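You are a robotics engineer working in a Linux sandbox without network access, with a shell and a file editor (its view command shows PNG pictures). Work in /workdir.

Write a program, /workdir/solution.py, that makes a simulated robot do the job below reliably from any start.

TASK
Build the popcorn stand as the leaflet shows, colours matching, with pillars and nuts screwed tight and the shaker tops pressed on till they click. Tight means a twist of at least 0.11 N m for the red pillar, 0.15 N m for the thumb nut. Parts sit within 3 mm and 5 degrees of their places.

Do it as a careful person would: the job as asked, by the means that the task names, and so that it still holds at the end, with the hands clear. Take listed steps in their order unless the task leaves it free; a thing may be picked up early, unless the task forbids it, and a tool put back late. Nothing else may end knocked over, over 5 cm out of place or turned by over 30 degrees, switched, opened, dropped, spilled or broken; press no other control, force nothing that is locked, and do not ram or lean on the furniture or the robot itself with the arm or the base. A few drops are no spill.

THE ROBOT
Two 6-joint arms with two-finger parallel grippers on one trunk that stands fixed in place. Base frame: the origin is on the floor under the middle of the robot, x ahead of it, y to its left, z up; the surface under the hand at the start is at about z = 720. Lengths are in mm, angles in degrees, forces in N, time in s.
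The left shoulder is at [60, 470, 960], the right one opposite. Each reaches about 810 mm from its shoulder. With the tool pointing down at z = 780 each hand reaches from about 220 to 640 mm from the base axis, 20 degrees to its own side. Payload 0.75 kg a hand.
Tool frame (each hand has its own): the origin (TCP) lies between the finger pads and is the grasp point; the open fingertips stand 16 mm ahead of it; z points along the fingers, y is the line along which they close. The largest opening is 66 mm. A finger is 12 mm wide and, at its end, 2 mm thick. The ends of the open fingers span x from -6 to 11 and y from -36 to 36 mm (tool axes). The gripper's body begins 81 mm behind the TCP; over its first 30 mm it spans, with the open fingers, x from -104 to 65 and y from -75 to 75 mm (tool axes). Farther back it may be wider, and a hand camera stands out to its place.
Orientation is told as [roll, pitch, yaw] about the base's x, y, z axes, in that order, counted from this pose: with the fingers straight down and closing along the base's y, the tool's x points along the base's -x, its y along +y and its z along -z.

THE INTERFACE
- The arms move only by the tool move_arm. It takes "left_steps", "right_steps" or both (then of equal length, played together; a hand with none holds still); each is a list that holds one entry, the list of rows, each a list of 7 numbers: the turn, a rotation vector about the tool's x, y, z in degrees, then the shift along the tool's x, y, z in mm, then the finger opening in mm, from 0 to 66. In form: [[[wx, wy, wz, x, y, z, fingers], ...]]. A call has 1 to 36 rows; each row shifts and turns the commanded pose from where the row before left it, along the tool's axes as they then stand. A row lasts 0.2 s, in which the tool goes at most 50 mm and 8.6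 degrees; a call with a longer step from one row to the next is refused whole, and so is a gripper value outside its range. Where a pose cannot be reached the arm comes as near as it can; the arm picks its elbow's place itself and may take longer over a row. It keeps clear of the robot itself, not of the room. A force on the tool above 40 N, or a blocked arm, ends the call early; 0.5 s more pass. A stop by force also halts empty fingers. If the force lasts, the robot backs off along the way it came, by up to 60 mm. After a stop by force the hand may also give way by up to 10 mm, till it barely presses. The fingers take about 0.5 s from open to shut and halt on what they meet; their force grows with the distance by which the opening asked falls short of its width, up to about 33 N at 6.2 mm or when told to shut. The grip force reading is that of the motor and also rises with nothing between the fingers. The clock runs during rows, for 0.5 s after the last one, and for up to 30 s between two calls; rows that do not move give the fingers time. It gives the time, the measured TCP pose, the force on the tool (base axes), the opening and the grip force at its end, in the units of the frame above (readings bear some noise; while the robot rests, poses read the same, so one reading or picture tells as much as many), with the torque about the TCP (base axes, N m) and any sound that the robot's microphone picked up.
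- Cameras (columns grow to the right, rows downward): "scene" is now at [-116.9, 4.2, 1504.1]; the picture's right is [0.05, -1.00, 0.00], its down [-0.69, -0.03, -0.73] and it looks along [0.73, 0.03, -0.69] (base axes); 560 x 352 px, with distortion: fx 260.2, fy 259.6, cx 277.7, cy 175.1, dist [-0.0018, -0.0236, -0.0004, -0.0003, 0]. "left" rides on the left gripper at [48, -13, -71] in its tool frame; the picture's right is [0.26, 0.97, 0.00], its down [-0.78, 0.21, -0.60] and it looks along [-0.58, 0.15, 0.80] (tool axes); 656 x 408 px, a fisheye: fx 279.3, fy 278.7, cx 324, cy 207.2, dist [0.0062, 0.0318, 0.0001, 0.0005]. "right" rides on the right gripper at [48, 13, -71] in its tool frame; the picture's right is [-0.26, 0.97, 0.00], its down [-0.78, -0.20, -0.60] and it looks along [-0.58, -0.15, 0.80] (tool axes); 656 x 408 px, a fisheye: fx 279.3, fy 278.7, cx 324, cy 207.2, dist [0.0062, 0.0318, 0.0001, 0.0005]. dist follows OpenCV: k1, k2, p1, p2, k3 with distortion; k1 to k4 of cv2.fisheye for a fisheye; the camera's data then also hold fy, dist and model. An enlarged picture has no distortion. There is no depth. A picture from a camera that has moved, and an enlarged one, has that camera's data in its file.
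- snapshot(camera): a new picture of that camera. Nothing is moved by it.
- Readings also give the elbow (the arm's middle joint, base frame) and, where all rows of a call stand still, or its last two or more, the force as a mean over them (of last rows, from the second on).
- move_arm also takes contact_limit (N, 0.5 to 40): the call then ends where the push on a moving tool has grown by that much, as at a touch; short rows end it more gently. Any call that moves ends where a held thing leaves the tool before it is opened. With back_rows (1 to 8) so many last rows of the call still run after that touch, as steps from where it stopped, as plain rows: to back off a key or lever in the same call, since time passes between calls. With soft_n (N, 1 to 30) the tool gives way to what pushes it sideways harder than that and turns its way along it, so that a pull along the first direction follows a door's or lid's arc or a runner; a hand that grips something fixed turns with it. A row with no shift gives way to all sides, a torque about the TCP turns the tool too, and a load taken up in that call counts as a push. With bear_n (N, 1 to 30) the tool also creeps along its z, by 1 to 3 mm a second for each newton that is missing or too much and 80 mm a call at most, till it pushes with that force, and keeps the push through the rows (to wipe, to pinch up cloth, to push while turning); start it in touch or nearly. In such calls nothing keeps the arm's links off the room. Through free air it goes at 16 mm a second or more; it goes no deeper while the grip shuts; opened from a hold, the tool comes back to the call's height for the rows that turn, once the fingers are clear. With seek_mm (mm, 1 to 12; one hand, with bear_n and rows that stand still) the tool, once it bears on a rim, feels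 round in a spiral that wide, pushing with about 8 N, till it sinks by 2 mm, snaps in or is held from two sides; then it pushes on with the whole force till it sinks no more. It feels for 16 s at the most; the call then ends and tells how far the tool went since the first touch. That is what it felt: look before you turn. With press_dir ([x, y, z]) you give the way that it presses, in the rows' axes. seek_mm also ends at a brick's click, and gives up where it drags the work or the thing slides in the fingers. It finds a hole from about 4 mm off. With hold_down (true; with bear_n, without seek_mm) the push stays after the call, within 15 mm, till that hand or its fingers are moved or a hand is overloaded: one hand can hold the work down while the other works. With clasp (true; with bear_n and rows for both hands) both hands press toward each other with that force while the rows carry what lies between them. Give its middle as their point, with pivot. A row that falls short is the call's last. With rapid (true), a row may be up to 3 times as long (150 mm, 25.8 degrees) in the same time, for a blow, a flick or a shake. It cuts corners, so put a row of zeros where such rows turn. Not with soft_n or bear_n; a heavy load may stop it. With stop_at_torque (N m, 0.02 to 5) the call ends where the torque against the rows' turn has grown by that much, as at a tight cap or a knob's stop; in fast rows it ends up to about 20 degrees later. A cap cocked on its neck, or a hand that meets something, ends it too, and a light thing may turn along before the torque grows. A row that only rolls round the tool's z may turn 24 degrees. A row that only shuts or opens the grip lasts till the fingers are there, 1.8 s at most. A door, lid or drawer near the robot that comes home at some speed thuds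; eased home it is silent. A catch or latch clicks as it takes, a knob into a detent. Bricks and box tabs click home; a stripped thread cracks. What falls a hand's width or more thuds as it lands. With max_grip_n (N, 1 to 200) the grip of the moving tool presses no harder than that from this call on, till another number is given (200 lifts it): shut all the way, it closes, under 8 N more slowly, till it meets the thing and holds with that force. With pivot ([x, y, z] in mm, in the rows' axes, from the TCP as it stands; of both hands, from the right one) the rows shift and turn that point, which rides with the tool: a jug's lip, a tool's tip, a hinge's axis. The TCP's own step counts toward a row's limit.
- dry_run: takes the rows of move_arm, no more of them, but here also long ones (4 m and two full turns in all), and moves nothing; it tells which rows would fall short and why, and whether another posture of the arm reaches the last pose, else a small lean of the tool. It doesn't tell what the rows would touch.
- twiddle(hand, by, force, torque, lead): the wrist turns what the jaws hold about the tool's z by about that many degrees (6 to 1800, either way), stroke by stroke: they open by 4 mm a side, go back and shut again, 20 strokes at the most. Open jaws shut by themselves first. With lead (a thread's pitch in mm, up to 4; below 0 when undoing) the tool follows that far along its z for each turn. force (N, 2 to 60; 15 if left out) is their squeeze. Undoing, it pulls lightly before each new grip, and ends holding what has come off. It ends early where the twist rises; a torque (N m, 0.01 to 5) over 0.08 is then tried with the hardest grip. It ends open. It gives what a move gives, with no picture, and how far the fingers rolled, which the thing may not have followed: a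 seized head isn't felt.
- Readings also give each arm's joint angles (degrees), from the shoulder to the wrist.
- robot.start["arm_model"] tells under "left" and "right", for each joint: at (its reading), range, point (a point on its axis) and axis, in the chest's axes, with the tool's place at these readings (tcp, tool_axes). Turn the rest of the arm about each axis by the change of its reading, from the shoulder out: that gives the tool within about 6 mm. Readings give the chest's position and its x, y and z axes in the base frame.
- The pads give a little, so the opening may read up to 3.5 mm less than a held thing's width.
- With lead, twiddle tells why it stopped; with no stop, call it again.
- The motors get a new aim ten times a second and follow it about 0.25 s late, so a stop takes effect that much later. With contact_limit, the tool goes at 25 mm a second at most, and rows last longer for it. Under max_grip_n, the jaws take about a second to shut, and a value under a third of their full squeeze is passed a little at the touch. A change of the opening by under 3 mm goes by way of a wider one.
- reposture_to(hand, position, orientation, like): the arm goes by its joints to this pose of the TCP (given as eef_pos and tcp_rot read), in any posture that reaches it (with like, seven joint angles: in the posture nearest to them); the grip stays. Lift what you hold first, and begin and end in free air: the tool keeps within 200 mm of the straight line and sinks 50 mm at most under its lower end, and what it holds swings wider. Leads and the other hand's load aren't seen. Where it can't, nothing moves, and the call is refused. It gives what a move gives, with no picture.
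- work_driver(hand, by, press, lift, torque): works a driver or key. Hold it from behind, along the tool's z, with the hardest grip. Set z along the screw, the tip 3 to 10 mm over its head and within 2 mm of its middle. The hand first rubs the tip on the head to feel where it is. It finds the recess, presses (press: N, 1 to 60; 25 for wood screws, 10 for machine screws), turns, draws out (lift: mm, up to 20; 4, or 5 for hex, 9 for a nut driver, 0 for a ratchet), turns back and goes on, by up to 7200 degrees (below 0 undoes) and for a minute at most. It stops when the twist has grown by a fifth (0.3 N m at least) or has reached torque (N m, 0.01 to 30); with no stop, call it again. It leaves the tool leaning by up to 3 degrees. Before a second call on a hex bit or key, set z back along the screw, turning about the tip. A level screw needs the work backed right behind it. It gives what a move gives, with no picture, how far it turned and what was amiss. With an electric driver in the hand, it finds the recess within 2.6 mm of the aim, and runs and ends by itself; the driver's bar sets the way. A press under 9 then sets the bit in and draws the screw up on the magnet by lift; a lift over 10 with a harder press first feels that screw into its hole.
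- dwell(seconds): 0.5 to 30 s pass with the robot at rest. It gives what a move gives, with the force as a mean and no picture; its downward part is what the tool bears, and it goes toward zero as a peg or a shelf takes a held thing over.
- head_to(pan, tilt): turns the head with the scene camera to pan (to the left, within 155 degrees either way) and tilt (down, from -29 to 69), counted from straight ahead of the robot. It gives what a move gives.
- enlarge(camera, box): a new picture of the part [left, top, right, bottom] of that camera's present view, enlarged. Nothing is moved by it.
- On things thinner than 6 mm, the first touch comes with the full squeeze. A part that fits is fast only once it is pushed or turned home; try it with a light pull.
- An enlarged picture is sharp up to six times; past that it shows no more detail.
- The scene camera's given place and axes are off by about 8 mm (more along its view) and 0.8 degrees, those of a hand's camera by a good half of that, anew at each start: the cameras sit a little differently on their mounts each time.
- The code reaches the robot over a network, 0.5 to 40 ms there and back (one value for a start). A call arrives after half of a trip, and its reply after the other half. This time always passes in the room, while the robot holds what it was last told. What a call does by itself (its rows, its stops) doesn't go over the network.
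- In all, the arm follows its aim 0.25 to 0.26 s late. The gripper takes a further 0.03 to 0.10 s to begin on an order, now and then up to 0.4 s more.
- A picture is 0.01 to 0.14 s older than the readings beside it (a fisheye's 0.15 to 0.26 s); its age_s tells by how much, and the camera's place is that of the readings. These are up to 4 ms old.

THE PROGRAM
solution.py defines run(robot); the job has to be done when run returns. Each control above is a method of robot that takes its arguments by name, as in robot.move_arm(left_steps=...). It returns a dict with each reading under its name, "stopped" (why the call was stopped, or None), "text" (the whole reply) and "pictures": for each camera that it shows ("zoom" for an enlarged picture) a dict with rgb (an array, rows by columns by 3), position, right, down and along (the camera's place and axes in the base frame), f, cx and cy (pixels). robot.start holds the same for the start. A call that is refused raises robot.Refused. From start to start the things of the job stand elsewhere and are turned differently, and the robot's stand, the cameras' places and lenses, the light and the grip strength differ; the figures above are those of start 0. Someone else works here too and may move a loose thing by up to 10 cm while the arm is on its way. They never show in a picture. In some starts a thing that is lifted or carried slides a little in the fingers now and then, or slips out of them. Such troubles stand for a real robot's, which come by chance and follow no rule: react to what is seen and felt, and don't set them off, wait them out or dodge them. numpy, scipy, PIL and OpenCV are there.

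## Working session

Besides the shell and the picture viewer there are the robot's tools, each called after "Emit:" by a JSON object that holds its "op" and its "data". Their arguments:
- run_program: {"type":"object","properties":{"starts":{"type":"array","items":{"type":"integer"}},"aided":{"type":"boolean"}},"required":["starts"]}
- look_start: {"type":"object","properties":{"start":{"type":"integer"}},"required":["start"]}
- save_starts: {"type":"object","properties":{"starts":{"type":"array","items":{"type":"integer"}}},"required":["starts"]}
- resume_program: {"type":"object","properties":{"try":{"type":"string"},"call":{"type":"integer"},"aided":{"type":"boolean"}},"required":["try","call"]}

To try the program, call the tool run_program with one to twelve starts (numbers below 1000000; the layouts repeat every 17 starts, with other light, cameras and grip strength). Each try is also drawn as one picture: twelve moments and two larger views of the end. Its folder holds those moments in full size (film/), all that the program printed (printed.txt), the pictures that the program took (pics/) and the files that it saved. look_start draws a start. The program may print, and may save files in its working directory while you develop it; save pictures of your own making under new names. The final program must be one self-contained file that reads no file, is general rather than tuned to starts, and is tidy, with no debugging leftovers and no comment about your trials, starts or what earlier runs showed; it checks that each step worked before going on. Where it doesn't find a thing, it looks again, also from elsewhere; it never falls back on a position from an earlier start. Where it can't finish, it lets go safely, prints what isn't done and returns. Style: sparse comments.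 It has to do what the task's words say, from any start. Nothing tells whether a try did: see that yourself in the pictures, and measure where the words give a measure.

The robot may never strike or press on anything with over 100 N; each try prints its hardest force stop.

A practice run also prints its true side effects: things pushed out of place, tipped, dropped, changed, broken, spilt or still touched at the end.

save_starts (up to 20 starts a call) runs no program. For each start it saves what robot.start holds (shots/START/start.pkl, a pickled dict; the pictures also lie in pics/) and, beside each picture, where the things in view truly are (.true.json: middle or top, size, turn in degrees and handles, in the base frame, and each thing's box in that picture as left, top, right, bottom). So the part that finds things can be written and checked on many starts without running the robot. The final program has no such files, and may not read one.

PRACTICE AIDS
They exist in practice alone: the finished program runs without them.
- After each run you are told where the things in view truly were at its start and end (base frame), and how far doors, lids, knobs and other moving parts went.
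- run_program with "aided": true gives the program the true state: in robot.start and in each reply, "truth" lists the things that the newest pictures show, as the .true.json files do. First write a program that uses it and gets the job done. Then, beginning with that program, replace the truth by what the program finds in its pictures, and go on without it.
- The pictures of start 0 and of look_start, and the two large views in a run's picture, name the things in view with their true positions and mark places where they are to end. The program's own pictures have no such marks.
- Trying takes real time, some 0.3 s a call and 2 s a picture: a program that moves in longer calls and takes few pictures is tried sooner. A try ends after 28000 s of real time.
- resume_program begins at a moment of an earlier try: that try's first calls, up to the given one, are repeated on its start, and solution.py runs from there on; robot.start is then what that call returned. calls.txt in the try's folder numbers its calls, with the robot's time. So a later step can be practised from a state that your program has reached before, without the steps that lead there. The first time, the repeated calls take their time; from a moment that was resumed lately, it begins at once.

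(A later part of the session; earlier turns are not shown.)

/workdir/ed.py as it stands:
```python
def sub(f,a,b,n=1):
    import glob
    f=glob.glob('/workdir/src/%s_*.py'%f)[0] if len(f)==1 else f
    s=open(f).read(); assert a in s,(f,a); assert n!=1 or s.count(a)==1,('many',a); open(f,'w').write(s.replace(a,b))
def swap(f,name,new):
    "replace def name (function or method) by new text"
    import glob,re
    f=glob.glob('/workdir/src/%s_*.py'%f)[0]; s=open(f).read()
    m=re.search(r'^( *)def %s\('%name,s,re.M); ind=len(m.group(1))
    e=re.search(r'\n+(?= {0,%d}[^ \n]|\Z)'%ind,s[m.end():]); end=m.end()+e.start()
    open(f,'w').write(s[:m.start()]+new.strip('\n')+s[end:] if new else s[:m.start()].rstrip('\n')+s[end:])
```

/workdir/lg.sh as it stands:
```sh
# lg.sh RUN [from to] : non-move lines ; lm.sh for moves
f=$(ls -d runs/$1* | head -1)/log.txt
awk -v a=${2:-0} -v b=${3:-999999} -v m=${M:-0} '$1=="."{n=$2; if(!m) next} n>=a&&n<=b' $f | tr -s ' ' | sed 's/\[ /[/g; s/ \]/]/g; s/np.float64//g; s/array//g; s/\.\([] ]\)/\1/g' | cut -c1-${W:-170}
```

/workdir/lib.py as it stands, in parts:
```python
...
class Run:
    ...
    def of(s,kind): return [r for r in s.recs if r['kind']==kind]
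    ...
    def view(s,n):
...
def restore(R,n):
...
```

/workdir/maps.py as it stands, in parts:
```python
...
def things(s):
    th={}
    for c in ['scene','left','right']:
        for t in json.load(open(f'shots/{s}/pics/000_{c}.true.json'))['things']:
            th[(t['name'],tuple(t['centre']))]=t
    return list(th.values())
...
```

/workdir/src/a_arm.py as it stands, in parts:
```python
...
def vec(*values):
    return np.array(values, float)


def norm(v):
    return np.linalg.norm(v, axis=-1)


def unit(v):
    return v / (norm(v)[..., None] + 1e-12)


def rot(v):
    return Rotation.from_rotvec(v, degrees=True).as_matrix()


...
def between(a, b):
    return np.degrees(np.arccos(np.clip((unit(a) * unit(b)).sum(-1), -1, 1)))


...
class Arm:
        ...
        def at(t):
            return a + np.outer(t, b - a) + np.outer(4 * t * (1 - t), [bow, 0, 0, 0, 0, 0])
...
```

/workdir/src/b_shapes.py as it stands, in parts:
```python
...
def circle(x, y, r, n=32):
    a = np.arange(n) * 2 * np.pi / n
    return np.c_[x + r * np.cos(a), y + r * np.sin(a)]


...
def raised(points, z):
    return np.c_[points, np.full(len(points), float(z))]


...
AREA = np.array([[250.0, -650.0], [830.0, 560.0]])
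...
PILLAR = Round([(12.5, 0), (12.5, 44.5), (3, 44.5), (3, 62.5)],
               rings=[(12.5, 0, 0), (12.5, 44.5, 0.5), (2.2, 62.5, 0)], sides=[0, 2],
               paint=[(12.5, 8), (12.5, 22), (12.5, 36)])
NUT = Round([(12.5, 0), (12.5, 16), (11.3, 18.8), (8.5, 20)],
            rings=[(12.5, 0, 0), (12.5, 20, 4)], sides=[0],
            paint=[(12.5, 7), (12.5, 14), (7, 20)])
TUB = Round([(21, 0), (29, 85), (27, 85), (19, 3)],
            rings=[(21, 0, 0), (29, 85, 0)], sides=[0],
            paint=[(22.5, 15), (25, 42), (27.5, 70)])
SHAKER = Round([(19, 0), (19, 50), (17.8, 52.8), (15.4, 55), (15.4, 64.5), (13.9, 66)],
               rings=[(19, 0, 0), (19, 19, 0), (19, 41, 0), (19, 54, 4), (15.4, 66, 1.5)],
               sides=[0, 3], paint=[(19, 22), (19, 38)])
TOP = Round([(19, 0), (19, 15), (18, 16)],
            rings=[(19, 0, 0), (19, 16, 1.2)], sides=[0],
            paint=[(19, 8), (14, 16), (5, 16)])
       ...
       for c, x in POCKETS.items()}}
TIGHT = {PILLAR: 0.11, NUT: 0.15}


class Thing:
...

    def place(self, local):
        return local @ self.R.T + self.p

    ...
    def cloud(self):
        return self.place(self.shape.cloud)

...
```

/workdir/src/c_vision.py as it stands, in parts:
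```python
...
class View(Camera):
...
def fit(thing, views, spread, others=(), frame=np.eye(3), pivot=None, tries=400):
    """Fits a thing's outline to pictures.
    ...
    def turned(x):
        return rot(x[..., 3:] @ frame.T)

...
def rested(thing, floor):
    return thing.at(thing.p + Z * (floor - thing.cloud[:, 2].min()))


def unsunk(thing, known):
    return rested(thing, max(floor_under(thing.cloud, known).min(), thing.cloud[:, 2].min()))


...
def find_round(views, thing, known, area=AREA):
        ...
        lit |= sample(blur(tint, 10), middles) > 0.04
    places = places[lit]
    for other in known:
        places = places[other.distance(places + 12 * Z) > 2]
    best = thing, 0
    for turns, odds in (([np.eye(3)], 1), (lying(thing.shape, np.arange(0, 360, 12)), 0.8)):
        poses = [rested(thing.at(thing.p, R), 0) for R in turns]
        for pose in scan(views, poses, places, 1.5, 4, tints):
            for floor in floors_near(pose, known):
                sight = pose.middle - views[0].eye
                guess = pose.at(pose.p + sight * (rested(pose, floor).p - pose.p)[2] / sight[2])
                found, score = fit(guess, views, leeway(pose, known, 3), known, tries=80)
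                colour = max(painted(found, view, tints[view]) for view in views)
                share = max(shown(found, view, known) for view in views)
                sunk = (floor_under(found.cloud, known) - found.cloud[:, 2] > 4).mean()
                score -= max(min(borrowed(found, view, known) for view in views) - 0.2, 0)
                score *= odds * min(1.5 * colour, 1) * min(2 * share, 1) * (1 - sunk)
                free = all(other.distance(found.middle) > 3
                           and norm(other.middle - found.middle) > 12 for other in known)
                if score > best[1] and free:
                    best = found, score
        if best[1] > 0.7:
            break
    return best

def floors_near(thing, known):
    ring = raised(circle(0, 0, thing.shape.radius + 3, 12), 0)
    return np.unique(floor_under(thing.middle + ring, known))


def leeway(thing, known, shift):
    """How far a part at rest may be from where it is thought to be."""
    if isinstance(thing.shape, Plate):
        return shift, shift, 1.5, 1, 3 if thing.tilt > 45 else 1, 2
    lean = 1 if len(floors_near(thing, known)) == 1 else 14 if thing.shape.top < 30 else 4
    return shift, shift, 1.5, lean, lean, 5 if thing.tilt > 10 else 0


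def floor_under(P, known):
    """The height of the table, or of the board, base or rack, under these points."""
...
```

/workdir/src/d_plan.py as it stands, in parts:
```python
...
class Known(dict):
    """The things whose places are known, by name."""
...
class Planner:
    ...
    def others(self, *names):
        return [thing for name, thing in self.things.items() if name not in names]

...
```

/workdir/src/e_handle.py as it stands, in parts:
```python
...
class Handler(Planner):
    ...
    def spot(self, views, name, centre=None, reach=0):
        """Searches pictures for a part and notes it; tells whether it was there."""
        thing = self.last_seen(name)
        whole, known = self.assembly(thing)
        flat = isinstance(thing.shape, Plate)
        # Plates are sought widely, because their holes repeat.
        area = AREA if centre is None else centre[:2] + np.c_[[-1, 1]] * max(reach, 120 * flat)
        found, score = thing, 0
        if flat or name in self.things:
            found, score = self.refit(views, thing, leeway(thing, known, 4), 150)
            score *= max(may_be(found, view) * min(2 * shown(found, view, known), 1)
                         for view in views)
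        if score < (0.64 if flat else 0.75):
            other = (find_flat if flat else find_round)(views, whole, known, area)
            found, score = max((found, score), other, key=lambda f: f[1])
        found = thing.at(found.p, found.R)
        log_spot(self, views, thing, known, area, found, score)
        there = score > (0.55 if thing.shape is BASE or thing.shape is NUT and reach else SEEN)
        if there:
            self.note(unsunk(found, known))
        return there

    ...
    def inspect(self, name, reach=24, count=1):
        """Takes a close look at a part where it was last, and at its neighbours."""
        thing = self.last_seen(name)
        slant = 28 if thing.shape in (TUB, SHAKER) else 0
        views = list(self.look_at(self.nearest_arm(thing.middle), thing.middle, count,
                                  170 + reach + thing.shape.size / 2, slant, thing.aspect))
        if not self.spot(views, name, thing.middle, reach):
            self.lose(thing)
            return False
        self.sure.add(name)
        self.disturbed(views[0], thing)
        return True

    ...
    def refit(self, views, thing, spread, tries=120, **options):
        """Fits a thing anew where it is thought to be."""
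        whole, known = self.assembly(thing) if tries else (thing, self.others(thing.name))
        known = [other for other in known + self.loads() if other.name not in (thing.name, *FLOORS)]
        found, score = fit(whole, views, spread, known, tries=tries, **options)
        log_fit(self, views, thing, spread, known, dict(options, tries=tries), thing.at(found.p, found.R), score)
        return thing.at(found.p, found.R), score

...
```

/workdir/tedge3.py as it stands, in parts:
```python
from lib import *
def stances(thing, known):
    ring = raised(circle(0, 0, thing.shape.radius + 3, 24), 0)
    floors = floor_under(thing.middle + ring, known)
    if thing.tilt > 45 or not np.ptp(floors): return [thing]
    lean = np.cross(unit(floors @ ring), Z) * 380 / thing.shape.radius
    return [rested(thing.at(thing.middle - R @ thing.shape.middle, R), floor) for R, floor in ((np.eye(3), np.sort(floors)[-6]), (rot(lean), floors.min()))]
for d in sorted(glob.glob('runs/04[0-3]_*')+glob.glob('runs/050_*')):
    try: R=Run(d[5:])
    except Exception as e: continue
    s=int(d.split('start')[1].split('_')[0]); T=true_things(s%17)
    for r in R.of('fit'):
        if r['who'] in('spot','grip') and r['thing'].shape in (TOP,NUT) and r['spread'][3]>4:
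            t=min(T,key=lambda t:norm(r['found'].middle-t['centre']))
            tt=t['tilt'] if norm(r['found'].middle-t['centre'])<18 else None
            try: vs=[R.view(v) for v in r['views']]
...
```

```bash
cd /workdir && export OMP_NUM_THREADS=1 && cat ed.py | head -30; grep -n "floors_near\|leeway(" src/*.py mock*.py; python - <<'EOF'
from ed import *
sub('c', '''            for floor in floors_near(pose, known):
                sight = pose.middle - views[0].eye
                guess = pose.at(pose.p + sight * (rested(pose, floor).p - pose.p)[2] / sight[2])
                found, score = fit(guess, views, leeway(pose, known, 3), known, tries=80)
''', '''            for stance in stances(pose, known):
                sight, rise = pose.middle - views[0].eye, (stance.middle - pose.middle)[2]
                guess = stance.at(stance.p + rise * (sight / sight[2] - Z))
                found, score = fit(guess, views, leeway(stance, known, 3), known, tries=80)
''')
swap('c', 'floors_near', '''def stances(thing, known):
    """The poses in which a round part may rest there; a low one can lean on a board's edge."""
    ring = raised(circle(0, 0, thing.shape.radius + 3, 24), 0)
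    floors = floor_under(thing.middle + ring, known)
    poses = [rested(thing, floor) for floor in np.unique(floors)]
    if len(poses) > 1 and thing.shape in LEANS:
        lean = rot(LEANS[thing.shape] * np.cross(unit(floors @ ring), Z))
        poses.append(rested(thing.turned(lean), floors.min()))
    return poses


def may_lean(thing, known):
    return thing.shape in LEANS and len(stances(thing, known)) > 1
''')
sub('c', '''    lean = 1 if len(floors_near(thing, known)) == 1 else 14 if thing.shape.top < 30 else 4
''', '''    lean = 1 if len(stances(thing, known)) == 1 else 4
''')
sub('b', '''TIGHT = {PILLAR: 0.11, NUT: 0.15}
''', '''TIGHT = {PILLAR: 0.11, NUT: 0.15}
LEANS = {NUT: 30, TOP: 20}
''')
sub('b', '''    def place(self, local):
''', '''    def turned(self, R):
        return self.at(self.middle - R @ self.shape.middle, R)

    def place(self, local):
''')
sub('e', '''            found, score = self.refit(views, thing, leeway(thing, known, 4), 150)
''', '''            poses = stances(thing.turned(np.eye(3)), known) if may_lean(thing, known) else []
            found, score = max((self.refit(views, pose, leeway(pose, known, 4), 150)
                                for pose in (*poses, thing)), key=lambda f: f[1])
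''')
sub('e', '''        slant = 28 if thing.shape in (TUB, SHAKER) else 0
''', '''        slant = 28 if thing.shape in (TUB, SHAKER) else 0
        if may_lean(thing, self.others()):
            slant, count = 36, 2
''')
EOF
diff -r src src_bak_050
```

```text
def sub(f,a,b,n=1):
    import glob
    f=glob.glob('/workdir/src/%s_*.py'%f)[0] if len(f)==1 else f
    s=open(f).read(); assert a in s,(f,a); assert n!=1 or s.count(a)==1,('many',a); open(f,'w').write(s.replace(a,b))
def swap(f,name,new):
    "replace def name (function or method) by new text"
    import glob,re
    f=glob.glob('/workdir/src/%s_*.py'%f)[0]; s=open(f).read()
    m=re.search(r'^( *)def %s\('%name,s,re.M); ind=len(m.group(1))
    e=re.search(r'\n+(?= {0,%d}[^ \n]|\Z)'%ind,s[m.end():]); end=m.end()+e.start()
    open(f,'w').write(s[:m.start()]+new.strip('\n')+s[end:] if new else s[:m.start()].rstrip('\n')+s[end:])
src/c_vision.py:341:            for floor in floors_near(pose, known):
src/c_vision.py:344:                found, score = fit(guess, views, leeway(pose, known, 3), known, tries=80)
src/c_vision.py:359:def floors_near(thing, known):
src/c_vision.py:364:def leeway(thing, known, shift):
src/c_vision.py:368:    lean = 1 if len(floors_near(thing, known)) == 1 else 14 if thing.shape.top < 30 else 4
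src/e_handle.py:119:            found, score = self.refit(views, thing, leeway(thing, known, 4), 150)
src/e_handle.py:246:            spread = leeway(thing, [] if thing.name in self.begun else self.others(), shift)
diff -r src/b_shapes.py src_bak_050/b_shapes.py
212d211
< LEANS = {NUT: 30, TOP: 20}
223,225d221
< 
<     def turned(self, R):
<         return self.at(self.middle - R @ self.shape.middle, R)
diff -r src/c_vision.py src_bak_050/c_vision.py
341,344c341,344
<             for stance in stances(pose, known):
<                 sight, rise = pose.middle - views[0].eye, (stance.middle - pose.middle)[2]
<                 guess = stance.at(stance.p + rise * (sight / sight[2] - Z))
<                 found, score = fit(guess, views, leeway(stance, known, 3), known, tries=80)
---
>             for floor in floors_near(pose, known):
>                 sight = pose.middle - views[0].eye
>                 guess = pose.at(pose.p + sight * (rested(pose, floor).p - pose.p)[2] / sight[2])
>                 found, score = fit(guess, views, leeway(pose, known, 3), known, tries=80)
359,371c359,361
< def stances(thing, known):
<     """The poses in which a round part may rest there; a low one can lean on a board's edge."""
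<     ring = raised(circle(0, 0, thing.shape.radius + 3, 24), 0)
<     floors = floor_under(thing.middle + ring, known)
<     poses = [rested(thing, floor) for floor in np.unique(floors)]
<     if len(poses) > 1 and thing.shape in LEANS:
<         lean = rot(LEANS[thing.shape] * np.cross(unit(floors @ ring), Z))
<         poses.append(rested(thing.turned(lean), floors.min()))
<     return poses
< 
< 
< def may_lean(thing, known):
<     return thing.shape in LEANS and len(stances(thing, known)) > 1
---
> def floors_near(thing, known):
>     ring = raised(circle(0, 0, thing.shape.radius + 3, 12), 0)
>     return np.unique(floor_under(thing.middle + ring, known))
378c368
<     lean = 1 if len(stances(thing, known)) == 1 else 4
---
>     lean = 1 if len(floors_near(thing, known)) == 1 else 14 if thing.shape.top < 30 else 4
diff -r src/e_handle.py src_bak_050/e_handle.py
119,121c119
<             poses = stances(thing.turned(np.eye(3)), known) if may_lean(thing, known) else []
<             found, score = max((self.refit(views, pose, leeway(pose, known, 4), 150)
<                                 for pose in (*poses, thing)), key=lambda f: f[1])
---
>             found, score = self.refit(views, thing, leeway(thing, known, 4), 150)
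178,179d175
<         if may_lean(thing, self.others()):
<             slant, count = 36, 2
```

```bash
cd /workdir && export OMP_NUM_THREADS=1 && cat > tedge4.py <<'EOF'
from lib import *
import lib
lib.log_fit=lambda *a:None
got=[]
lib.log_spot=lambda B,views,thing,known,area,found,score: got.append((found,score))
AX={1:(-18,0),3:(-10,-19),9:(-23,0),10:(0,-18),12:(-17,2),16:(-21,-21)}
stats=[]
for d in sorted(glob.glob('runs/04[23]_*')+glob.glob('runs/050_*'))[int(sys.argv[1])::2]:
    R=Run(d[5:]); s=int(d.split('start')[1].split('_')[0]); T=true_things(s%17)
    tracked={(r['n'],r['thing'].name) for r in R.of('fit') if r['who']=='spot'}; last={}
    B=restore(R,10**6)
    for r in R.of('spot'):
        if r['thing'].shape in (TOP,NUT) and (may_lean(r['found'],r['known']) or may_lean(r['thing'],r['known'])):
            th=r['thing']; tr=(r['n'],th.name) in tracked
            if tr and th.name in last and norm(last[th.name].middle-th.middle)<10: th=last[th.name]
            B.things=Known({t.name:t for t in r['known']}); B.parts[th.name]=th; B.begun=set(); B.mounted=set()
            for A in B.arms: A.held=None
            if tr: B.things[th.name]=th
            area=np.array(r['area']); vs=[R.view(v) for v in r['views']]
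            if np.allclose(area,AREA): B.spot(vs,th.name)
            else: B.spot(vs,th.name,area.mean(0),np.ptp(area,axis=0)[0]/2)
            f,sc=got[-1]; last[th.name]=f
            t=min(T,key=lambda t:norm(f.middle-t['centre'])); near=norm(f.middle-t['centre'])<18
            ax=vec(*AX[s%17]) if near and 2<t['tilt']<80 else vec(0,0)
            eo,en=(norm(np.degrees(x.R[:2,2])-ax) for x in (r['found'],f)); slant=between(vs[0].eye-f.middle,Z)
            if near: stats.append((slant,eo,en,r['score'],sc))
            if near and slant>22 and en>8 or sc<r['score']-0.12 or norm(f.middle-r['found'].middle)>7:
                print(d[5:8],s%17,r['n'],th.name,tr,near,ax,'slant %d'%slant,'old %.2f %d new %.2f %d'%(r['score'],eo,sc,en),(f.middle-r['found'].middle).round())
S=np.array(stats); S=S[S[:,0]>22]
print(len(S),'err old',np.percentile(S[:,1],[50,75,90,100]),'new',np.percentile(S[:,2],[50,75,90,100]),'score old',np.percentile(S[:,3],[0,10,50]),'new',np.percentile(S[:,4],[0,10,50]))
EOF
(python tedge4.py 0 > v/e0.txt 2>&1 & python tedge4.py 1 > v/e1.txt 2>&1; wait); cat v/e0.txt v/e1.txt | tr -s ' ' | cut -c1-170 | tail -50
```

```text
042 2 194 yellow top True True [0. 0.] slant 42 old 0.91 1 new 0.97 1 [ 8. -2. -8.]
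043 3 88 red top False False [0. 0.] slant 42 old 0.64 35 new 0.57 57 [-7. 6. 11.]
043 3 88 right nut False False [0. 0.] slant 36 old 0.20 2 new 0.21 0 [ 26. 116. -7.]
043 3 1214 red top True True [-10. -19.] slant 37 old 0.56 25 new 0.80 3 [-7. -0. -4.]
043 3 1217 red top True True [-10. -19.] slant 33 old 0.57 22 new 0.83 0 [-7. -1. -4.]
043 11 160 left nut True True [0. 0.] slant 43 old 0.94 6 new 0.98 0 [ 6. 4. -8.]
043 11 193 left nut True True [0. 0.] slant 43 old 0.91 6 new 0.98 1 [ 6. 4. -8.]
050 2 201 yellow top True True [0. 0.] slant 42 old 0.92 0 new 0.95 0 [ 7. -2. -8.]
050 10 168 blue top True True [ 0. -18.] slant 46 old 0.82 0 new 0.85 3 [ 7. -5. -8.]
050 10 666 blue top True True [ 0. -18.] slant 42 old 0.83 0 new 0.92 3 [-0. -7. -7.]
050 10 670 blue top True True [ 0. -18.] slant 57 old 0.66 0 new 0.78 1 [ -3. -10. -6.]
34 err old [ 3.49 11.31 47.69 54.3 ] new [1.49 2.02 3.13 4.17] score old [0.42 0.6 0.83] new [0.62 0.78 0.91]
042 1 91 red top False True [-18. 0.] slant 36 old 0.74 3 new 0.88 0 [-4. 2. 6.]
042 3 87 red top False False [0. 0.] slant 42 old 0.68 34 new 0.55 57 [-8. 7. 11.]
042 3 1273 red top True True [-10. -19.] slant 50 old 0.52 26 new 0.76 0 [ -4. -11. -3.]
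042 3 1289 red top False True [-10. -19.] slant 42 old 0.69 44 new 0.57 10 [ 6. -5. -9.]
042 9 189 red top True True [-23. 0.] slant 43 old 0.73 1 new 0.71 12 [-0. 1. -0.]
043 4 88 right nut False False [0. 0.] slant 36 old 0.09 3 new 0.15 29 [-11. 232. -16.]
043 4 189 right nut False False [0. 0.] slant 36 old 0.11 2 new 0.12 57 [-23. 234. 3.]
043 10 648 blue top True True [ 0. -18.] slant 46 old 0.79 3 new 0.84 2 [ 8. -5. -9.]
043 13 1452 yellow top True False [0. 0.] slant 8 old 0.44 12 new 0.61 57 [13. -0. 63.]
043 13 1496 yellow top True False [0. 0.] slant 5 old 0.53 3 new 0.45 57 [ 8. -28. 11.]
043 13 1499 yellow top True False [0. 0.] slant 4 old 0.53 1 new 0.53 57 [21. 9. 63.]
043 16 961 red top True True [0. 0.] slant 37 old 0.95 32 new 0.90 1 [-1. -7. -9.]
043 16 965 red top True True [0. 0.] slant 33 old 0.87 31 new 0.85 31 [-0. -0. -0.]
043 16 1204 red top True True [0. 0.] slant 53 old 0.63 41 new 0.87 2 [ 9. -5. -9.]
043 16 1216 red top True True [0. 0.] slant 36 old 0.92 35 new 0.93 38 [ 0. -0. -0.]
050 3 90 red top False False [0. 0.] slant 42 old 0.72 35 new 0.55 57 [-8. 7. 11.]
050 3 1148 red top True True [-10. -19.] slant 37 old 0.43 23 new 0.90 1 [-7. -9. -7.]
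050 9 165 red top True True [-23. 0.] slant 56 old 0.36 38 new 0.90 0 [0. 5. 5.]
050 14 135 blue top True True [0. 0.] slant 45 old 0.93 1 new 0.95 0 [ 7. -4. -8.]
050 14 975 blue top True True [0. 0.] slant 44 old 0.85 32 new 0.91 2 [-2. -9. -8.]
050 14 978 blue top True True [0. 0.] slant 44 old 0.75 38 new 0.91 1 [-5. -6. -8.]
86 err old [ 5.64 36.96 45.21 58.49] new [ 1.83 2.67 3.51 38.08] score old [0.36 0.64 0.82] new [0.57 0.8 0.89]
```

```bash
cd /workdir && export OMP_NUM_THREADS=1 && python - <<'EOF'
from ed import *
sub('c', '''                sunk = (floor_under(found.cloud, known) - found.cloud[:, 2] > 4).mean()
''', '')
sub('c', '''min(2 * share, 1) * (1 - sunk)''', '''min(2 * share, 1) * afloat(found, known)''')
sub('c', '''def unsunk(thing, known):''', '''def afloat(thing, known):
    """The share of a thing that is not sunk into what it rests on."""
    return (floor_under(thing.cloud, known) - thing.cloud[:, 2] <= 4).mean()


def unsunk(thing, known):''')
sub('e', '''            found, score = max((self.refit(views, pose, leeway(pose, known, 4), 150)
                                for pose in (*poses, thing)), key=lambda f: f[1])
''', '''            fits = [self.refit(views, at, leeway(at, known, 4), 150) for at in (thing, *poses)]
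            found, score = max(fits, key=lambda f: f[1] * afloat(f[0], known))
''')
EOF
sed -i 's/if near: stats.append((slant,eo,en,r\[.score.\],sc))/if near: stats.append((slant,eo,en,r["score"],sc,norm(r["found"].middle-t["centre"]),norm(f.middle-t["centre"])))/' tedge4.py; echo "print('pos old',np.percentile(S[:,5],[50,75,90,100]),'new',np.percentile(S[:,6],[50,75,90,100]))" >> tedge4.py
(python tedge4.py 0 > v/e0.txt 2>&1 & python tedge4.py 1 > v/e1.txt 2>&1; wait); cat v/e0.txt v/e1.txt | tr -s ' ' | cut -c1-170 | grep -v "False \[" | tail -50
```

```text
043 3 1214 red top True True [-10. -19.] slant 37 old 0.56 25 new 0.80 3 [-7. -0. -4.]
043 3 1217 red top True True [-10. -19.] slant 33 old 0.57 22 new 0.83 0 [-7. -1. -4.]
050 10 670 blue top True True [ 0. -18.] slant 57 old 0.66 0 new 0.78 2 [ -2. -10. -6.]
34 err old [ 3.49 11.31 47.69 54.3 ] new [1.52 2.57 3.94 6.3 ] score old [0.42 0.6 0.83] new [0.62 0.79 0.91]
pos old [ 5.09 7.67 9.42 10.54] new [5.32 7.57 8.43 9.34]
042 1 91 red top False True [-18. 0.] slant 36 old 0.74 3 new 0.88 0 [-4. 2. 6.]
042 3 1273 red top True True [-10. -19.] slant 50 old 0.52 26 new 0.76 0 [ -4. -11. -3.]
042 3 1289 red top False True [-10. -19.] slant 42 old 0.69 44 new 0.57 10 [ 6. -5. -9.]
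042 9 189 red top True True [-23. 0.] slant 43 old 0.73 1 new 0.71 12 [-0. 1. -0.]
050 3 1148 red top True True [-10. -19.] slant 37 old 0.43 23 new 0.90 1 [-7. -9. -7.]
050 9 165 red top True True [-23. 0.] slant 56 old 0.36 38 new 0.90 0 [0. 5. 5.]
050 14 978 blue top True True [0. 0.] slant 44 old 0.75 38 new 0.91 1 [-5. -6. -8.]
86 err old [ 5.64 36.96 45.21 58.49] new [ 1.8 2.78 3.74 12.95] score old [0.36 0.64 0.82] new [0.57 0.78 0.89]
pos old [ 6.84 8.81 11.35 15.84] new [ 6.63 9.15 11.38 13.1 ]
```

```bash
cd /workdir && sed -i 's/afloat(/above_floor(/' src/c_vision.py src/e_handle.py && awk 'length>100 && $0 !~ /^ *log/ {print FILENAME": "FNR}' src/[a-f]_*.py; M=1 W=200 bash lg.sh 050_start1083 600 620; echo; M=1 W=200 bash lg.sh 050_start1080 340 378
```

```text
  601 l fingers<grip 2 t 780.2 p [367.1 218.5 764.5] z [-10 27] q6 -160 F [2 -1.4 1.8] T [0.11 0.17 0.07] w 45.9 0.0 
  602 l slide<grip 4 t 781.6 p [362.2 229.8 741.2] z [-9.8 26.9] q6 -161 F [3.1 -4.5 5.9] T [0.09 0.04 0.03] w 45.6 0.1 
  603 l settle<grip 1 t 782.3 p [362.2 229.8 741.2] z [-9.7 27] q6 -161 F [0 -1.5 6.5] T [-0.03 -0.14 -0.01] w 45.9 0.0 
  604 l fingers<grip 2 t 783.4 p [363.9 231.4 740.8] z [-9.6 27.1] q6 -161 F [0.6 -0.4 6.9] T [-0.02 -0.05 0.02] w 22.7 23.8 
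  605 l lift<take 9 t 785.7 p [362.8 232.6 789.6] z [-9.6 27.2] q6 -160 F [6.4 -5.8 -5.2] T [-0.12 -0.12 -0.05] w 22.7 23.9 
  606 l look<take 1 t 786.4 p [362.8 232.7 789.7] z [-9.7 27.3] q6 -160 F [5.9 -5 -4.6] T [-0.1 -0.13 -0.05] w 22.7 24.5 
 fit 607 check_hold right nut 0.99 d [-0.1 -0.6 1.2] r [-0.5 -0.1 -0] 
  608 l travel<go 33 t 793.7 p [459.9 -63.7 836.7] z [5.2 -28.8] q6 41 F [1.6 -1.9 2.8] T [0.16 0.08 -0.06] w 22.4 24.0 
  609 l look<put 1 t 794.4 p [459.8 -63.7 836.4] z [5.2 -28.8] q6 41 F [1.7 -2.3 2.8] T [0.14 0.08 -0.11] w 22.4 23.7 
 fit 610 check_hold right nut 0.54 d [-0.2 0.6 -0.8] r [-0 -0 0] 
 fit 610 check_hold right nut 0.98 d [-0.4 0.6 -2] r [-19.6 -3.3 -0.1] 
 fit 610 spot yellow top 0.69 d [-0.8 -0.6 -1.1] r [-0.2 -0.3 0] 
 spot 610 yellow top 0.69 [624.4 -110.7 727.3] tilt 1 
  611 l travel<go 5 t 796.6 p [444.7 -49.7 799.6] z [4 -13.3] q6 30 F [-6.2 7.4 0.5] T [-0.17 -0.06 0.01] w 22.4 24.2 
SETBACK 611 a place is out of reach
  612 l lift<recover 9 t 798.9 p [443.4 -46.8 847.6] z [4.2 -13.4] q6 29 F [11.3 -14.3 -3.4] T [-0.12 -0.02 0.01] w 22.4 23.5 
  613 l travel<go 16 t 802.8 p [389 231.8 835.3] z [6.4 -7.8] q6 20 F [1.1 -0.6 3.1] T [0.15 0.13 -0.05] w 22.4 24.1 
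  614 l look<put 1 t 803.5 p [388.8 231.8 834.9] z [6.4 -7.9] q6 20 F [2.1 -0.5 3.1] T [0.11 0.18 -0.07] w 22.4 24.0 
 fit 615 check_hold right nut 0.98 d [-0.1 -0.1 -0.1] r [-0.1 -0.1 0] 
  616 l travel<go 3 t 804.7 p [386.6 233.9 760] z [6.4 -7.8] q6 23 F [1.2 -0.3 3.3] T [0.08 0.12 -0.07] w 22.4 23.9 
  617 l slide<put 3 t 805.8 p [388.1 232.5 744.1] z [6.4 -8] q6 23 F [-5.2 2.9 4.4] T [0.11 0.14 -0.05] w 22.4 24.1 
  618 l lower<put 1 t 806.5 p [388 232.2 741.9] z [6.7 -7.9] q6 23 F [0.7 0.9 8.5] T [0.13 0.28 0.01] w 22.4 24.5 
  619 l lower<put 1 t 807.2 p [388.5 231.9 741] z [7 -8] q6 23 F [0.2 -0.5 10.5] T [0.21 0.24 -0.06] w 22.4 24.4 
  620 l lower<put 1 t 807.9 p [388.8 231.8 740.6] z [7 -8.1] q6 23 F [-3.2 1.7 14.9] T [0.19 0.24 -0.04] w 22.4 24.4 

  340 r look<look_at 1 t 456.3 p [338.6 -46.8 920.7] z [-19 5.2] q6 62 F [-6 -8.2 0] T [-0.17 0.04 0.11] w 66.0 0.0 
 fit 341 spot base 0.80 d [0.7 -1 0] r [-0.1 -0.1 0.1] 
 spot 341 base 0.80 [313.6 -26.7 730] tilt 0 
  342 r travel<park 15 t 460.0 p [249.9 -430.4 1080] z [0.1 0.1] q6 12 F [4.6 1.5 3] T [0.15 -0.16 0.02] w 66.0 0.1 
  343 l travel<go 13 t 463.1 p [375.6 240.8 861.7] z [-1.9 19.4] q6 30 F [-4.5 5.1 0.9] T [0.16 0.15 0.13] w 65.7 0.0 
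  344 l look<look_at 1 t 463.8 p [375.9 240.6 861.5] z [-1.8 19.4] q6 30 F [-4.5 3.4 1.8] T [0.14 0.17 0.12] w 65.7 0.0 
 fit 345 spot right pillar 0.51 d [-2.4 1.7 -1.7] r [0 0 -1.9] 
 spot 345 right pillar 0.51 [362.6 263.4 731.1] tilt 91 
 fit 345 spot left nut 0.96 d [-1.7 1.6 -1] r [-0.2 -0 -0] 
 spot 345 left nut 0.96 [447.8 234.3 738.1] tilt 0 
 shift right pillar ('left', (6.4), ([261., -137., 771]), 0)
  346 l travel<go 18 t 470.5 p [328.8 268.6 794.4] z [24.8 -1.6] q6 77 F [0.2 -1.1 3] T [0.16 -0.11 0.17] w 65.7 0.1 
  347 l look<grip 1 t 471.2 p [328.5 267.6 794.1] z [24.8 -1.9] q6 77 F [0.5 -1.5 1.9] T [0.16 -0.04 0.13] w 65.7 0.1 
  348 l look<grip 1 t 471.9 p [328.3 267.7 794] z [24.8 -1.9] q6 77 F [0.8 -1.8 1.6] T [0.17 -0.05 0.14] w 65.7 0.1 
 fit 349 grip right pillar 0.72 d [0.7 -2.9 -2.9] r [-0 -0.6 1.8] 
  350 l slide<grip 3 t 472.7 p [330.4 267.5 785.4] z [25 -1.5] q6 72 F [-3.4 4 3.5] T [0.18 -0.05 0.17] w 65.7 0.0 {'left hand out of reach, approached as far as the arm can': "row 1 (row 1: the arm w
SETBACK 350 left hand out of reach, approached as far as the arm can
STEP 350 t 472.7 real 437 mount right pillar
  351 l travel<park 30 t 479.3 p [254.6 430 1079.9] z [0.9 -1.1] q6 -13 F [0 -0.3 -5] T [0.06 -0.25 -0.06] w 65.7 0.1 
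  353 r travel<go 14 t 483.3 p [330.9 -53 917.4] z [-16.6 11.9] q6 82 F [-6 -6.7 0.3] T [-0.15 0.05 0.11] w 66.0 0.0 
  354 r look<look_at 1 t 484.0 p [331 -52.8 917.5] z [-16.6 12] q6 82 F [-5 -6.5 0.3] T [-0.15 0.05 0.1] w 66.0 0.1 
 fit 355 spot base 0.83 d [0.2 -0.1 0.2] r [0.1 -0.1 -0.1] 
 spot 355 base 0.83 [313.9 -26.9 730.2] tilt 0 
  356 r travel<park 15 t 487.7 p [249.6 -429.5 1081.5] z [0.5 0.3] q6 12 F [4 2.1 2.1] T [0.1 -0.13 0.02] w 66.0 0.1 
  358 l travel<go 9 t 490.8 p [370.3 290.7 860.8] z [-14 -12.6] q6 -45 F [-5.9 2 1.5] T [0.07 0.18 -0.08] w 65.7 0.0 
  359 l look<look_at 1 t 491.5 p [370.6 290.5 860.6] z [-14 -12.7] q6 -45 F [-5.3 2.5 1.4] T [0.12 0.17 -0.08] w 65.7 0.1 
 fit 360 spot right pillar 0.51 d [-0.7 0 -1.4] r [0 -0 -0.3] 
 spot 360 right pillar 0.51 [361.9 263.4 731.4] tilt 91 
 shift right pillar ('left', (6.9), ([261., -137., 771]), 0)
  361 l travel<go 33 t 501.5 p [328.5 266.9 798.4] z [25.3 -2.7] q6 76 F [3.7 -4.2 -4.4] T [0.17 -0.06 0.18] w 65.7 0.1 
  362 l look<grip 1 t 502.2 p [328.5 266.8 798.5] z [25.3 -2.8] q6 76 F [3.6 -4.9 -3.9] T [0.16 -0.08 0.18] w 65.7 0.0 
 fit 363 grip right pillar 0.61 d [1.4 -2.8 -2.2] r [-0 -0.5 1.6] 
  364 l slide<grip 3 t 503.5 p [345 262.9 760.9] z [25.2 -1.5] q6 60 F [-3.9 1.7 4.1] T [0.18 -0.14 0.14] w 65.7 0.2 
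  365 l look<grip 1 t 504.2 p [345.3 262.7 760.7] z [25.2 -1.5] q6 60 F [-2.9 2.9 4] T [0.13 -0.13 0.13] w 65.7 0.0 
  366 l look<grip 1 t 505.0 p [345.4 262.5 760.7] z [25.2 -1.6] q6 60 F [-3.1 2.1 3.8] T [0.15 -0.11 0.14] w 65.7 0.1 
 fit 367 grip right pillar 0.68 d [-0.3 0.3 -0.9] r [-0 -0.4 0.6] 
  368 l fingers<grip 2 t 506.2 p [346.7 261.3 761.2] z [25.4 -2] q6 59 F [-1.6 2 0.9] T [-0.01 0 -0.08] w 45.5 0.1 
  369 l slide<grip 4 t 507.5 p [357.9 261.9 737.9] z [25.6 -1.5] q6 48 F [-4.7 3.9 7.8] T [0.08 0.09 0.12] w 45.9 0.2 
  370 l settle<grip 1 t 508.2 p [359 260.2 738.3] z [26.1 -2] q6 45 F [-2.9 1.4 4] T [-0.04 0.15 -0.01] w 45.5 0.0 
  371 l settle<grip 1 t 508.9 p [359 260.4 738.1] z [26.2 -1.8] q6 46 F [-1.4 0.3 1.4] T [-0.08 0.07 -0.07] w 45.5 0.0 
  372 l settle<grip 1 t 509.6 p [359 260.4 738.1] z [26.2 -1.8] q6 46 F [-1.9 1.2 1.8] T [-0.03 0.09 -0.05] w 45.5 0.1 
  373 l settle<grip 1 t 510.3 p [359.1 260.6 738.1] z [26.2 -1.8] q6 45 F [-3.2 1.4 5.9] T [-0.06 0.19 -0.02] w 45.5 0.1 
  374 l fingers<grip 2 t 511.1 p [360.9 264.5 738] z [26.2 -1.2] q6 46 F [-1.6 1.8 2.4] T [-0.07 0.02 -0.09] w 29.4 0.0 stopped in row 1 (left hand): the force on the tool passed its limit at 40 N (th
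  375 l fingers<grip 2 t 512.2 p [361.2 266.2 737.9] z [26.2 -0.9] q6 46 F [-2.9 3.4 4.4] T [-0.12 0.01 -0.15] w 44.6 0.1 
SETBACK 375 the fingers did not shut on the right pillar
  376 l let_go<recover 1 t 512.9 p [362.6 265.3 738.6] z [26.4 -1.2] q6 45 F [2.2 -1.9 -4.4] T [-0.09 0.16 0.01] w 45.5 0.0 
  377 l fingers<let_go 2 t 514.0 p [363.1 265.6 738.9] z [26.5 -1.2] q6 45 F [-0.4 -1.1 -4] T [0.09 -0.15 -0.02] w 56.4 0.0 
```

```bash
cd /workdir && sed -n '/^# -.* arm/,$p' src/a_arm.py
```

```text
# -------------------------------------------------------------------- arms

ELBOW, FOREARM, HAND = vec(59.55, 0, 300), 300.0, 199.7
UPPER_ARM, ELBOW_BEND = norm(ELBOW), between(ELBOW, Z)
LOWEST = vec(-120, -60, 21, -150, 4, -172)
HIGHEST = vec(120, 69.8, 160, 150, 123, 172)
FRICTION = vec(0.15, 0.76, 0.4, 0.13, 0.14, 0.1)
CAMERA = vec(48.05, -12.73, -70.95)
OPEN, TOUCH = 66.0, 8.0


def chain(q):
    """Elbow, wrist, tool point and tool axes as seen from the shoulder."""
    R = rz(q[..., 0]) @ ry(q[..., 1])
    elbow = R @ ELBOW
    R = R @ ry(q[..., 2])
    wrist = elbow + R[..., 2] * FOREARM
    R = R @ rz(q[..., 3]) @ ry(q[..., 4]) @ rz(q[..., 5])
    return elbow, wrist, wrist + R[..., 2] * HAND, R


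class Arm:
    """One arm, steered in true joint angles with sag and friction fed forward."""

    def __init__(self, robot, side):
        self.robot, self.side = robot, side
        self.sign = 1 if side == 'left' else -1
        self.shoulder = vec(60, 470 * self.sign, 960)
        self.raw = np.zeros(6)
        self.correct(np.zeros(18))
        self.bias = np.zeros(6)
        self.opening = OPEN
        self.heard = ''
        self.held = self.grasp = self.cast = None
        self.slipped, self.adrift = False, True
        self.read(robot.start)
        self.aim = self.raw - self.sag(self.raw)
        picture = robot.start['pictures'][side]
        self.mount = chain(self.raw)[3].T @ camera_axes(picture)

    def correct(self, errors):
        """Sets the joint offsets and the shift and turn of the camera and of the shoulder."""
        self.errors = errors
        self.origin, self.stance = self.shoulder + errors[12:15], rot(errors[15:])
        self.update()

    def forward(self, q):
        _, _, p, R = chain(q)
        return self.origin + p @ self.stance.T, self.stance @ R

    def inverse(self, p, R, least_bend=0.0):
        R = self.stance.T @ R
        w = (p - self.origin) @ self.stance - HAND * R[..., 2]
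        c = (norm(w) ** 2 - UPPER_ARM ** 2 - FOREARM ** 2) / (2 * UPPER_ARM * FOREARM)
        bend = np.maximum(np.arccos(np.clip(c, -1, 1)), np.radians(least_bend))
        lift = np.arctan2(FOREARM * np.sin(bend), UPPER_ARM + FOREARM * np.cos(bend))
        q1, q2 = heading(w), between(w, Z) - np.degrees(lift) - ELBOW_BEND
        q3 = np.degrees(bend) + ELBOW_BEND
        M = np.swapaxes(rz(q1) @ ry(q2 + q3), -1, -2) @ R
        q6 = heading(M[..., 2, :] * [-1, 1, 1])
        return np.stack([q1, q2, q3, heading(M[..., 2]), between(M[..., 2], Z), q6], -1)

    def nearest(self, p, R):
        """Joint angles that come as near to a pose as the arm can."""
        return np.clip(self.inverse(p, R, 12), LOWEST + self.errors[:6], HIGHEST + self.errors[:6])

    def reaches(self, q, margin=0.0):
        q, spare = q - self.errors[:6], margin * vec(1, 0.3, 1, 1, 1, 1)
        within = ((q > LOWEST + spare) & (q < HIGHEST - spare)).all(-1)
        return within & (self.bulge(q) < 55 - 2 * margin)

    def bulge(self, q):
        """How far an upper arm that leans back stands out to the side."""
        turn, lean = np.sin(np.radians([q[..., 0], q[..., 1]]))
        return self.sign * ELBOW[2] * turn * np.minimum(lean, 0)

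    def jacobian(self, q, tip=np.zeros(3)):
        p, R = self.forward(q + np.vstack([np.zeros(6), np.eye(6) * 0.01]))
        p = p + R @ tip
        return np.hstack([p[1:] - p[0], rotvec(R[1:] @ R[0].T)]).T / 0.01

    @staticmethod
    def sag(q):
        a, b, c = np.sin(np.radians([q[1] + ELBOW_BEND, q[1] + q[2], q[1] + q[2] + q[4]]))
        return vec(0, 0.82 * a + 0.6 * b + 0.21 * c, 0.4 * b + 0.09 * c, 0, 0.1 * b + 0.3 * c, 0)

    def camera(self, raw, errors):
        _, _, p, R = chain(raw + errors[:6])
        eye = p + R @ (CAMERA * [1, self.sign, 1] + errors[6:9])
        stance = rot(errors[15:])
        return (self.shoulder + errors[12:15] + stance @ eye,
                stance @ R @ rot(errors[9:12]) @ self.mount)

    def read(self, reply):
        """Takes in a reply; the rounded joint readings are refined by the pose."""
        def get(name):
            return np.array(reply[f'{self.side}_{name}'], float)
        q = get('joint angles')[[0, 1, 3, 4, 5, 6]]
        q[[0, 3, 5]] *= -self.sign
        _, _, p, R = chain(q)
        told = Rotation.from_euler('xyz', get('tcp_rot'), degrees=True).as_matrix() @ DOWN
        weight = vec(0.4, 0.4, 0.4, 1, 1, 1)
        J = self.jacobian(q) * weight[:, None]
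        miss = np.r_[get('eef_pos') - self.shoulder - p, rotvec(told @ R.T)] * weight
        self.raw = q + np.linalg.solve(J.T @ J + np.eye(6), J.T @ miss)
        self.force, self.torque = get('wrist_force'), get('wrist_torque')
        self.width = float(get('gripper_width'))
        self.stopped, self.clock = reply.get('stopped'), reply['t']
        self.heard += str(reply.get('heard') or '')
        self.reply = reply  #dbg
        self.update()

    def update(self):
        self.q = self.raw + self.errors[:6]
        self.p, self.R = self.forward(self.q)

    def anchor(self):
        """Sets the commanded pose anew, so that it is known exactly."""
        aim = self.raw - self.sag(self.raw)
        _, _, p, R = chain(aim)
        like = np.insert(self.raw * [-self.sign, 1, 1, -self.sign, 1, -self.sign], 2, 0)
        turn = Rotation.from_matrix(R @ DOWN).as_euler('xyz', degrees=True)
        with suppress(self.robot.Refused):
            self.read(self.robot.reposture_to(hand=self.side, position=(p + self.shoulder).tolist(),
                                              orientation=turn.tolist(), like=like.tolist()))
            self.aim, self.bias, self.adrift = aim, np.zeros(6), False

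    def send(self, aims, **options):
        """Plays commanded joint angles as rows; False if the robot stopped."""
        rows = []
        for aim in aims:
            (p0, R0), (p1, R1) = self.forward(self.aim), self.forward(aim)
            turn = rotvec(R0.T @ R1)
            rolling = norm(turn[:2]) < 1e-4 and (abs((p1 - p0) @ R0) < [1e-3, 1e-3, 0.25]).all()
            limit = 23.5 if rolling else 8.5
            n = int(max(norm(turn) / limit, norm(p1 - p0) / 49)) + 1
            for i in range(n):
                shift = (R0 @ rot(turn * i / n)).T @ (p1 - p0) / n
                rows.append(np.r_[turn / n, shift, self.opening].round(4).tolist())
            self.aim = np.array(aim)
        for i in range(0, len(rows), 36):
            reply = self.robot.move_arm(**{self.side + '_steps': [rows[i:i + 36]]}, **options)
            self.read(reply)
            self.stopped = self.stopped or next((k for k in reply if 'out of reach' in k), None)
            log_move(self, len(rows))
            if self.stopped:
                self.slipped = 'left the tool' in self.stopped
                self.aim, self.adrift = self.raw.copy(), True
                return False
        return True

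    def lag(self):
        """How far each joint's command runs ahead of the joint."""
        return self.aim + self.sag(self.raw) - self.bias - self.raw

    def follow(self, path, free=True, **options):
        """Moves through true joint angles; free moves also train the bias."""
        lead, last, aims = np.clip(self.lag(), -FRICTION, FRICTION), self.q, []
        start = self.q
        for q in path:
            lead = np.clip(lead + (q - last) * 16, -FRICTION, FRICTION)
            aims.append(q - self.errors[:6] - self.sag(q) + self.bias + lead)
            last = q
        done = self.send(aims, **options)
        if done and free:
            driven = (abs(lead) >= FRICTION) & (abs(last - start) > 0.03)
            self.bias = np.clip(self.bias + 0.35 * driven * (last - self.q), -0.8, 0.8)
        return done

    def line(self, p, R, step):
        """Joint angles along a straight line of the tool."""
        turn = rotvec(R @ self.R.T)
        n = int(max(norm(p - self.p) / step, norm(turn) / 7)) + 1
        t = np.arange(1, n + 1)[:, None] / n
        return self.inverse(self.p + (p - self.p) * t, rot(turn * t) @ self.R)

    def rise(self, q, height):
        """Joint angles that lead straight up to a height, as nearly as the arm can."""
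        p, R = self.forward(q)
        if height < p[2] + 2:
            return q[None]
        places = np.linspace(p, vec(*p[:2], height), int((height - p[2]) / 30) + 2)
        return np.vstack([q, self.nearest(places[1:], R)])

    def arc(self, a, b, bow=0.0):
        """Joint angles along a line of the joints, bowed sideways by the first joint."""
        def at(t):
            return a + np.outer(t, b - a) + np.outer(4 * t * (1 - t), [bow, 0, 0, 0, 0, 0])
        q = at(np.linspace(0, 1, 13))
        p, R = self.forward(q)
        turns = norm(rotvec(R[1:] @ np.swapaxes(R[:-1], 1, 2)))
        n = int(12 * max(norm(np.diff(p, axis=0)).max() / 42, turns.max() / 7.6,
                         abs(np.diff(q[:, :3], axis=0)).max() / 7)) + 1
        return at(np.arange(1, n + 1) / n)

    def slide(self, p, R, step=10.0):
        path = self.line(p, R, step)
        if not self.reaches(path, -2.5).all():
            raise Setback('a place is out of reach')
        if not self.follow(path):
            raise Setback(self.stopped)

    def settle(self, p, R, within=0.6, tip=np.zeros(3), height=1.5, turn=1.0, tries=7):
        """Corrects until the tool's point `tip` is where it should be, or clear of a touch."""
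        weight = 1 / vec(within, within, height, 1, 1, turn)
        for _ in range(tries):
            if self.force[2] > TOUCH:
                p = vec(*p[:2], max(p[2], self.p[2] + 1.8))
            miss = np.r_[p + R @ tip - self.p - self.R @ tip, rotvec(R @ self.R.T)] * weight
            if max(norm(miss[:2]), abs(miss[2]), norm(miss[3:5]), abs(miss[5])) < 1:
                return
            J = self.jacobian(self.q, tip) * weight[:, None]
            options = []
            for used in range(8):
                joints = [j for j in range(6) if j > 2 or used >> j & 1]
                change = np.zeros(6)
                A = J[:, joints]
                change[joints] = np.linalg.solve(A.T @ A + 0.05 * np.eye(len(joints)), A.T @ miss)
                options.append((norm(J @ change - miss) ** 2 + 0.2 * len(joints), change))
            change = min(options, key=lambda option: option[0])[1]
            if not self.follow([self.q + 0.9 * change * (abs(change) > 0.04)]):
                return

    def lower(self, p, R, step=2.5, push=6.0):
        """Sinks to p in short steps until something bears; gives the height left."""
        z = self.p[2]
        while self.p[2] > p[2] + 1 and z > self.p[2] - push:
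            z = min(z, self.p[2]) - min(step, max(self.p[2] - p[2], 1.5))
            q = self.inverse(vec(*p[:2], z), R)
            q[3:] = self.inverse(vec(*p[:2], max(z, self.p[2] - step)), R)[3:]
            if not self.follow([q], free=False):
                break
        return self.p[2] - p[2]

    def clicked(self):
        return 'snap' in self.heard or 'click' in self.heard

    def press(self, push):
        """Bears down ever harder, without drifting aside, until something clicks."""
        p, R, aside = self.p, self.R, np.zeros(3)
        for depth in np.arange(4, push + 1, 2):
            aside = np.clip(aside + 0.8 * (p - self.p) * [1, 1, 0], -8, 8)
            q = self.inverse(vec(*p[:2], self.p[2] - depth) + aside, R)
            q[3:] = self.inverse(vec(*p[:2], self.p[2]), R)[3:]
            if self.clicked() or not self.follow([q], free=False):
                break

    def roll(self, angle, sink=0.0, step=23.0, **options):
        """Turns about the tool's axis."""
        n = int(abs(angle) / step) + 1
        p, R = self.forward(self.aim)
        t = np.arange(1, n + 1) / n
        aims = self.inverse(p + np.outer(t * sink, R[:, 2]), R @ rz(t * angle))
        return self.send(aims, **options)

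    def twist(self):
        """The torque against a tightening turn of the tool."""
        return -self.torque @ self.R[:, 2]

    def let_go(self, opening):
        """Stops pressing on whatever the tool touches, without turning back, and opens."""
        self.send([np.r_[(self.raw - self.sag(self.raw) + self.bias)[:5], self.aim[5]]])
        self.fingers(opening)
        if self.adrift:
            self.anchor()

    def fingers(self, opening, **options):
        self.opening = float(np.clip(opening, 0, OPEN))
        self.send([self.aim] * 2, **options)


def camera_axes(picture):
    u, _, v = np.linalg.svd(np.c_[picture['right'], picture['down'], picture['along']])
    return u @ v
```

```bash
cd /workdir && export OMP_NUM_THREADS=1 && cat mockall.sh && timeout 560 bash mockall.sh 2>&1 | tail -20 | cut -c1-200; python build.py dev most=25
```

```text
export OMP_NUM_THREADS=1 OPENBLAS_NUM_THREADS=1; python mock.py 0 1 2 3 4 5 6 7 >/tmp/a.txt 2>&1 & python mock.py 8 9 10 11 12 13 14 15 16 >/tmp/b.txt 2>&1; wait; cat /tmp/a.txt /tmp/b.txt | grep -e SETBACK -e FAILED -e UNREACH -e "^L" -e Error -e "line " | tr -d "()[]'" | tr -s ' ' | sed 's/\.,/,/g' | cut -c1-180
L 0 cpu 32 robot 577
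L 1 cpu 15 robot 585
L 2 cpu 21 robot 605
L 3 cpu 17 robot 653
L 4 cpu 28 robot 694
L 5 cpu 15 robot 608
L 6 cpu 12 robot 594
L 7 cpu 17 robot 606
L 8 cpu 48 robot 567
 SETBACK the blue top cannot be reached mount>fetch>shift>make_room 
 FAILED
L 9 cpu 16 robot 619
L 10 cpu 14 robot 610
L 11 cpu 15 robot 595
L 12 cpu 20 robot 611
L 13 cpu 18 robot 658
L 14 cpu 11 robot 555
L 15 cpu 21 robot 604
L 16 cpu 17 robot 610
2300 lines
```

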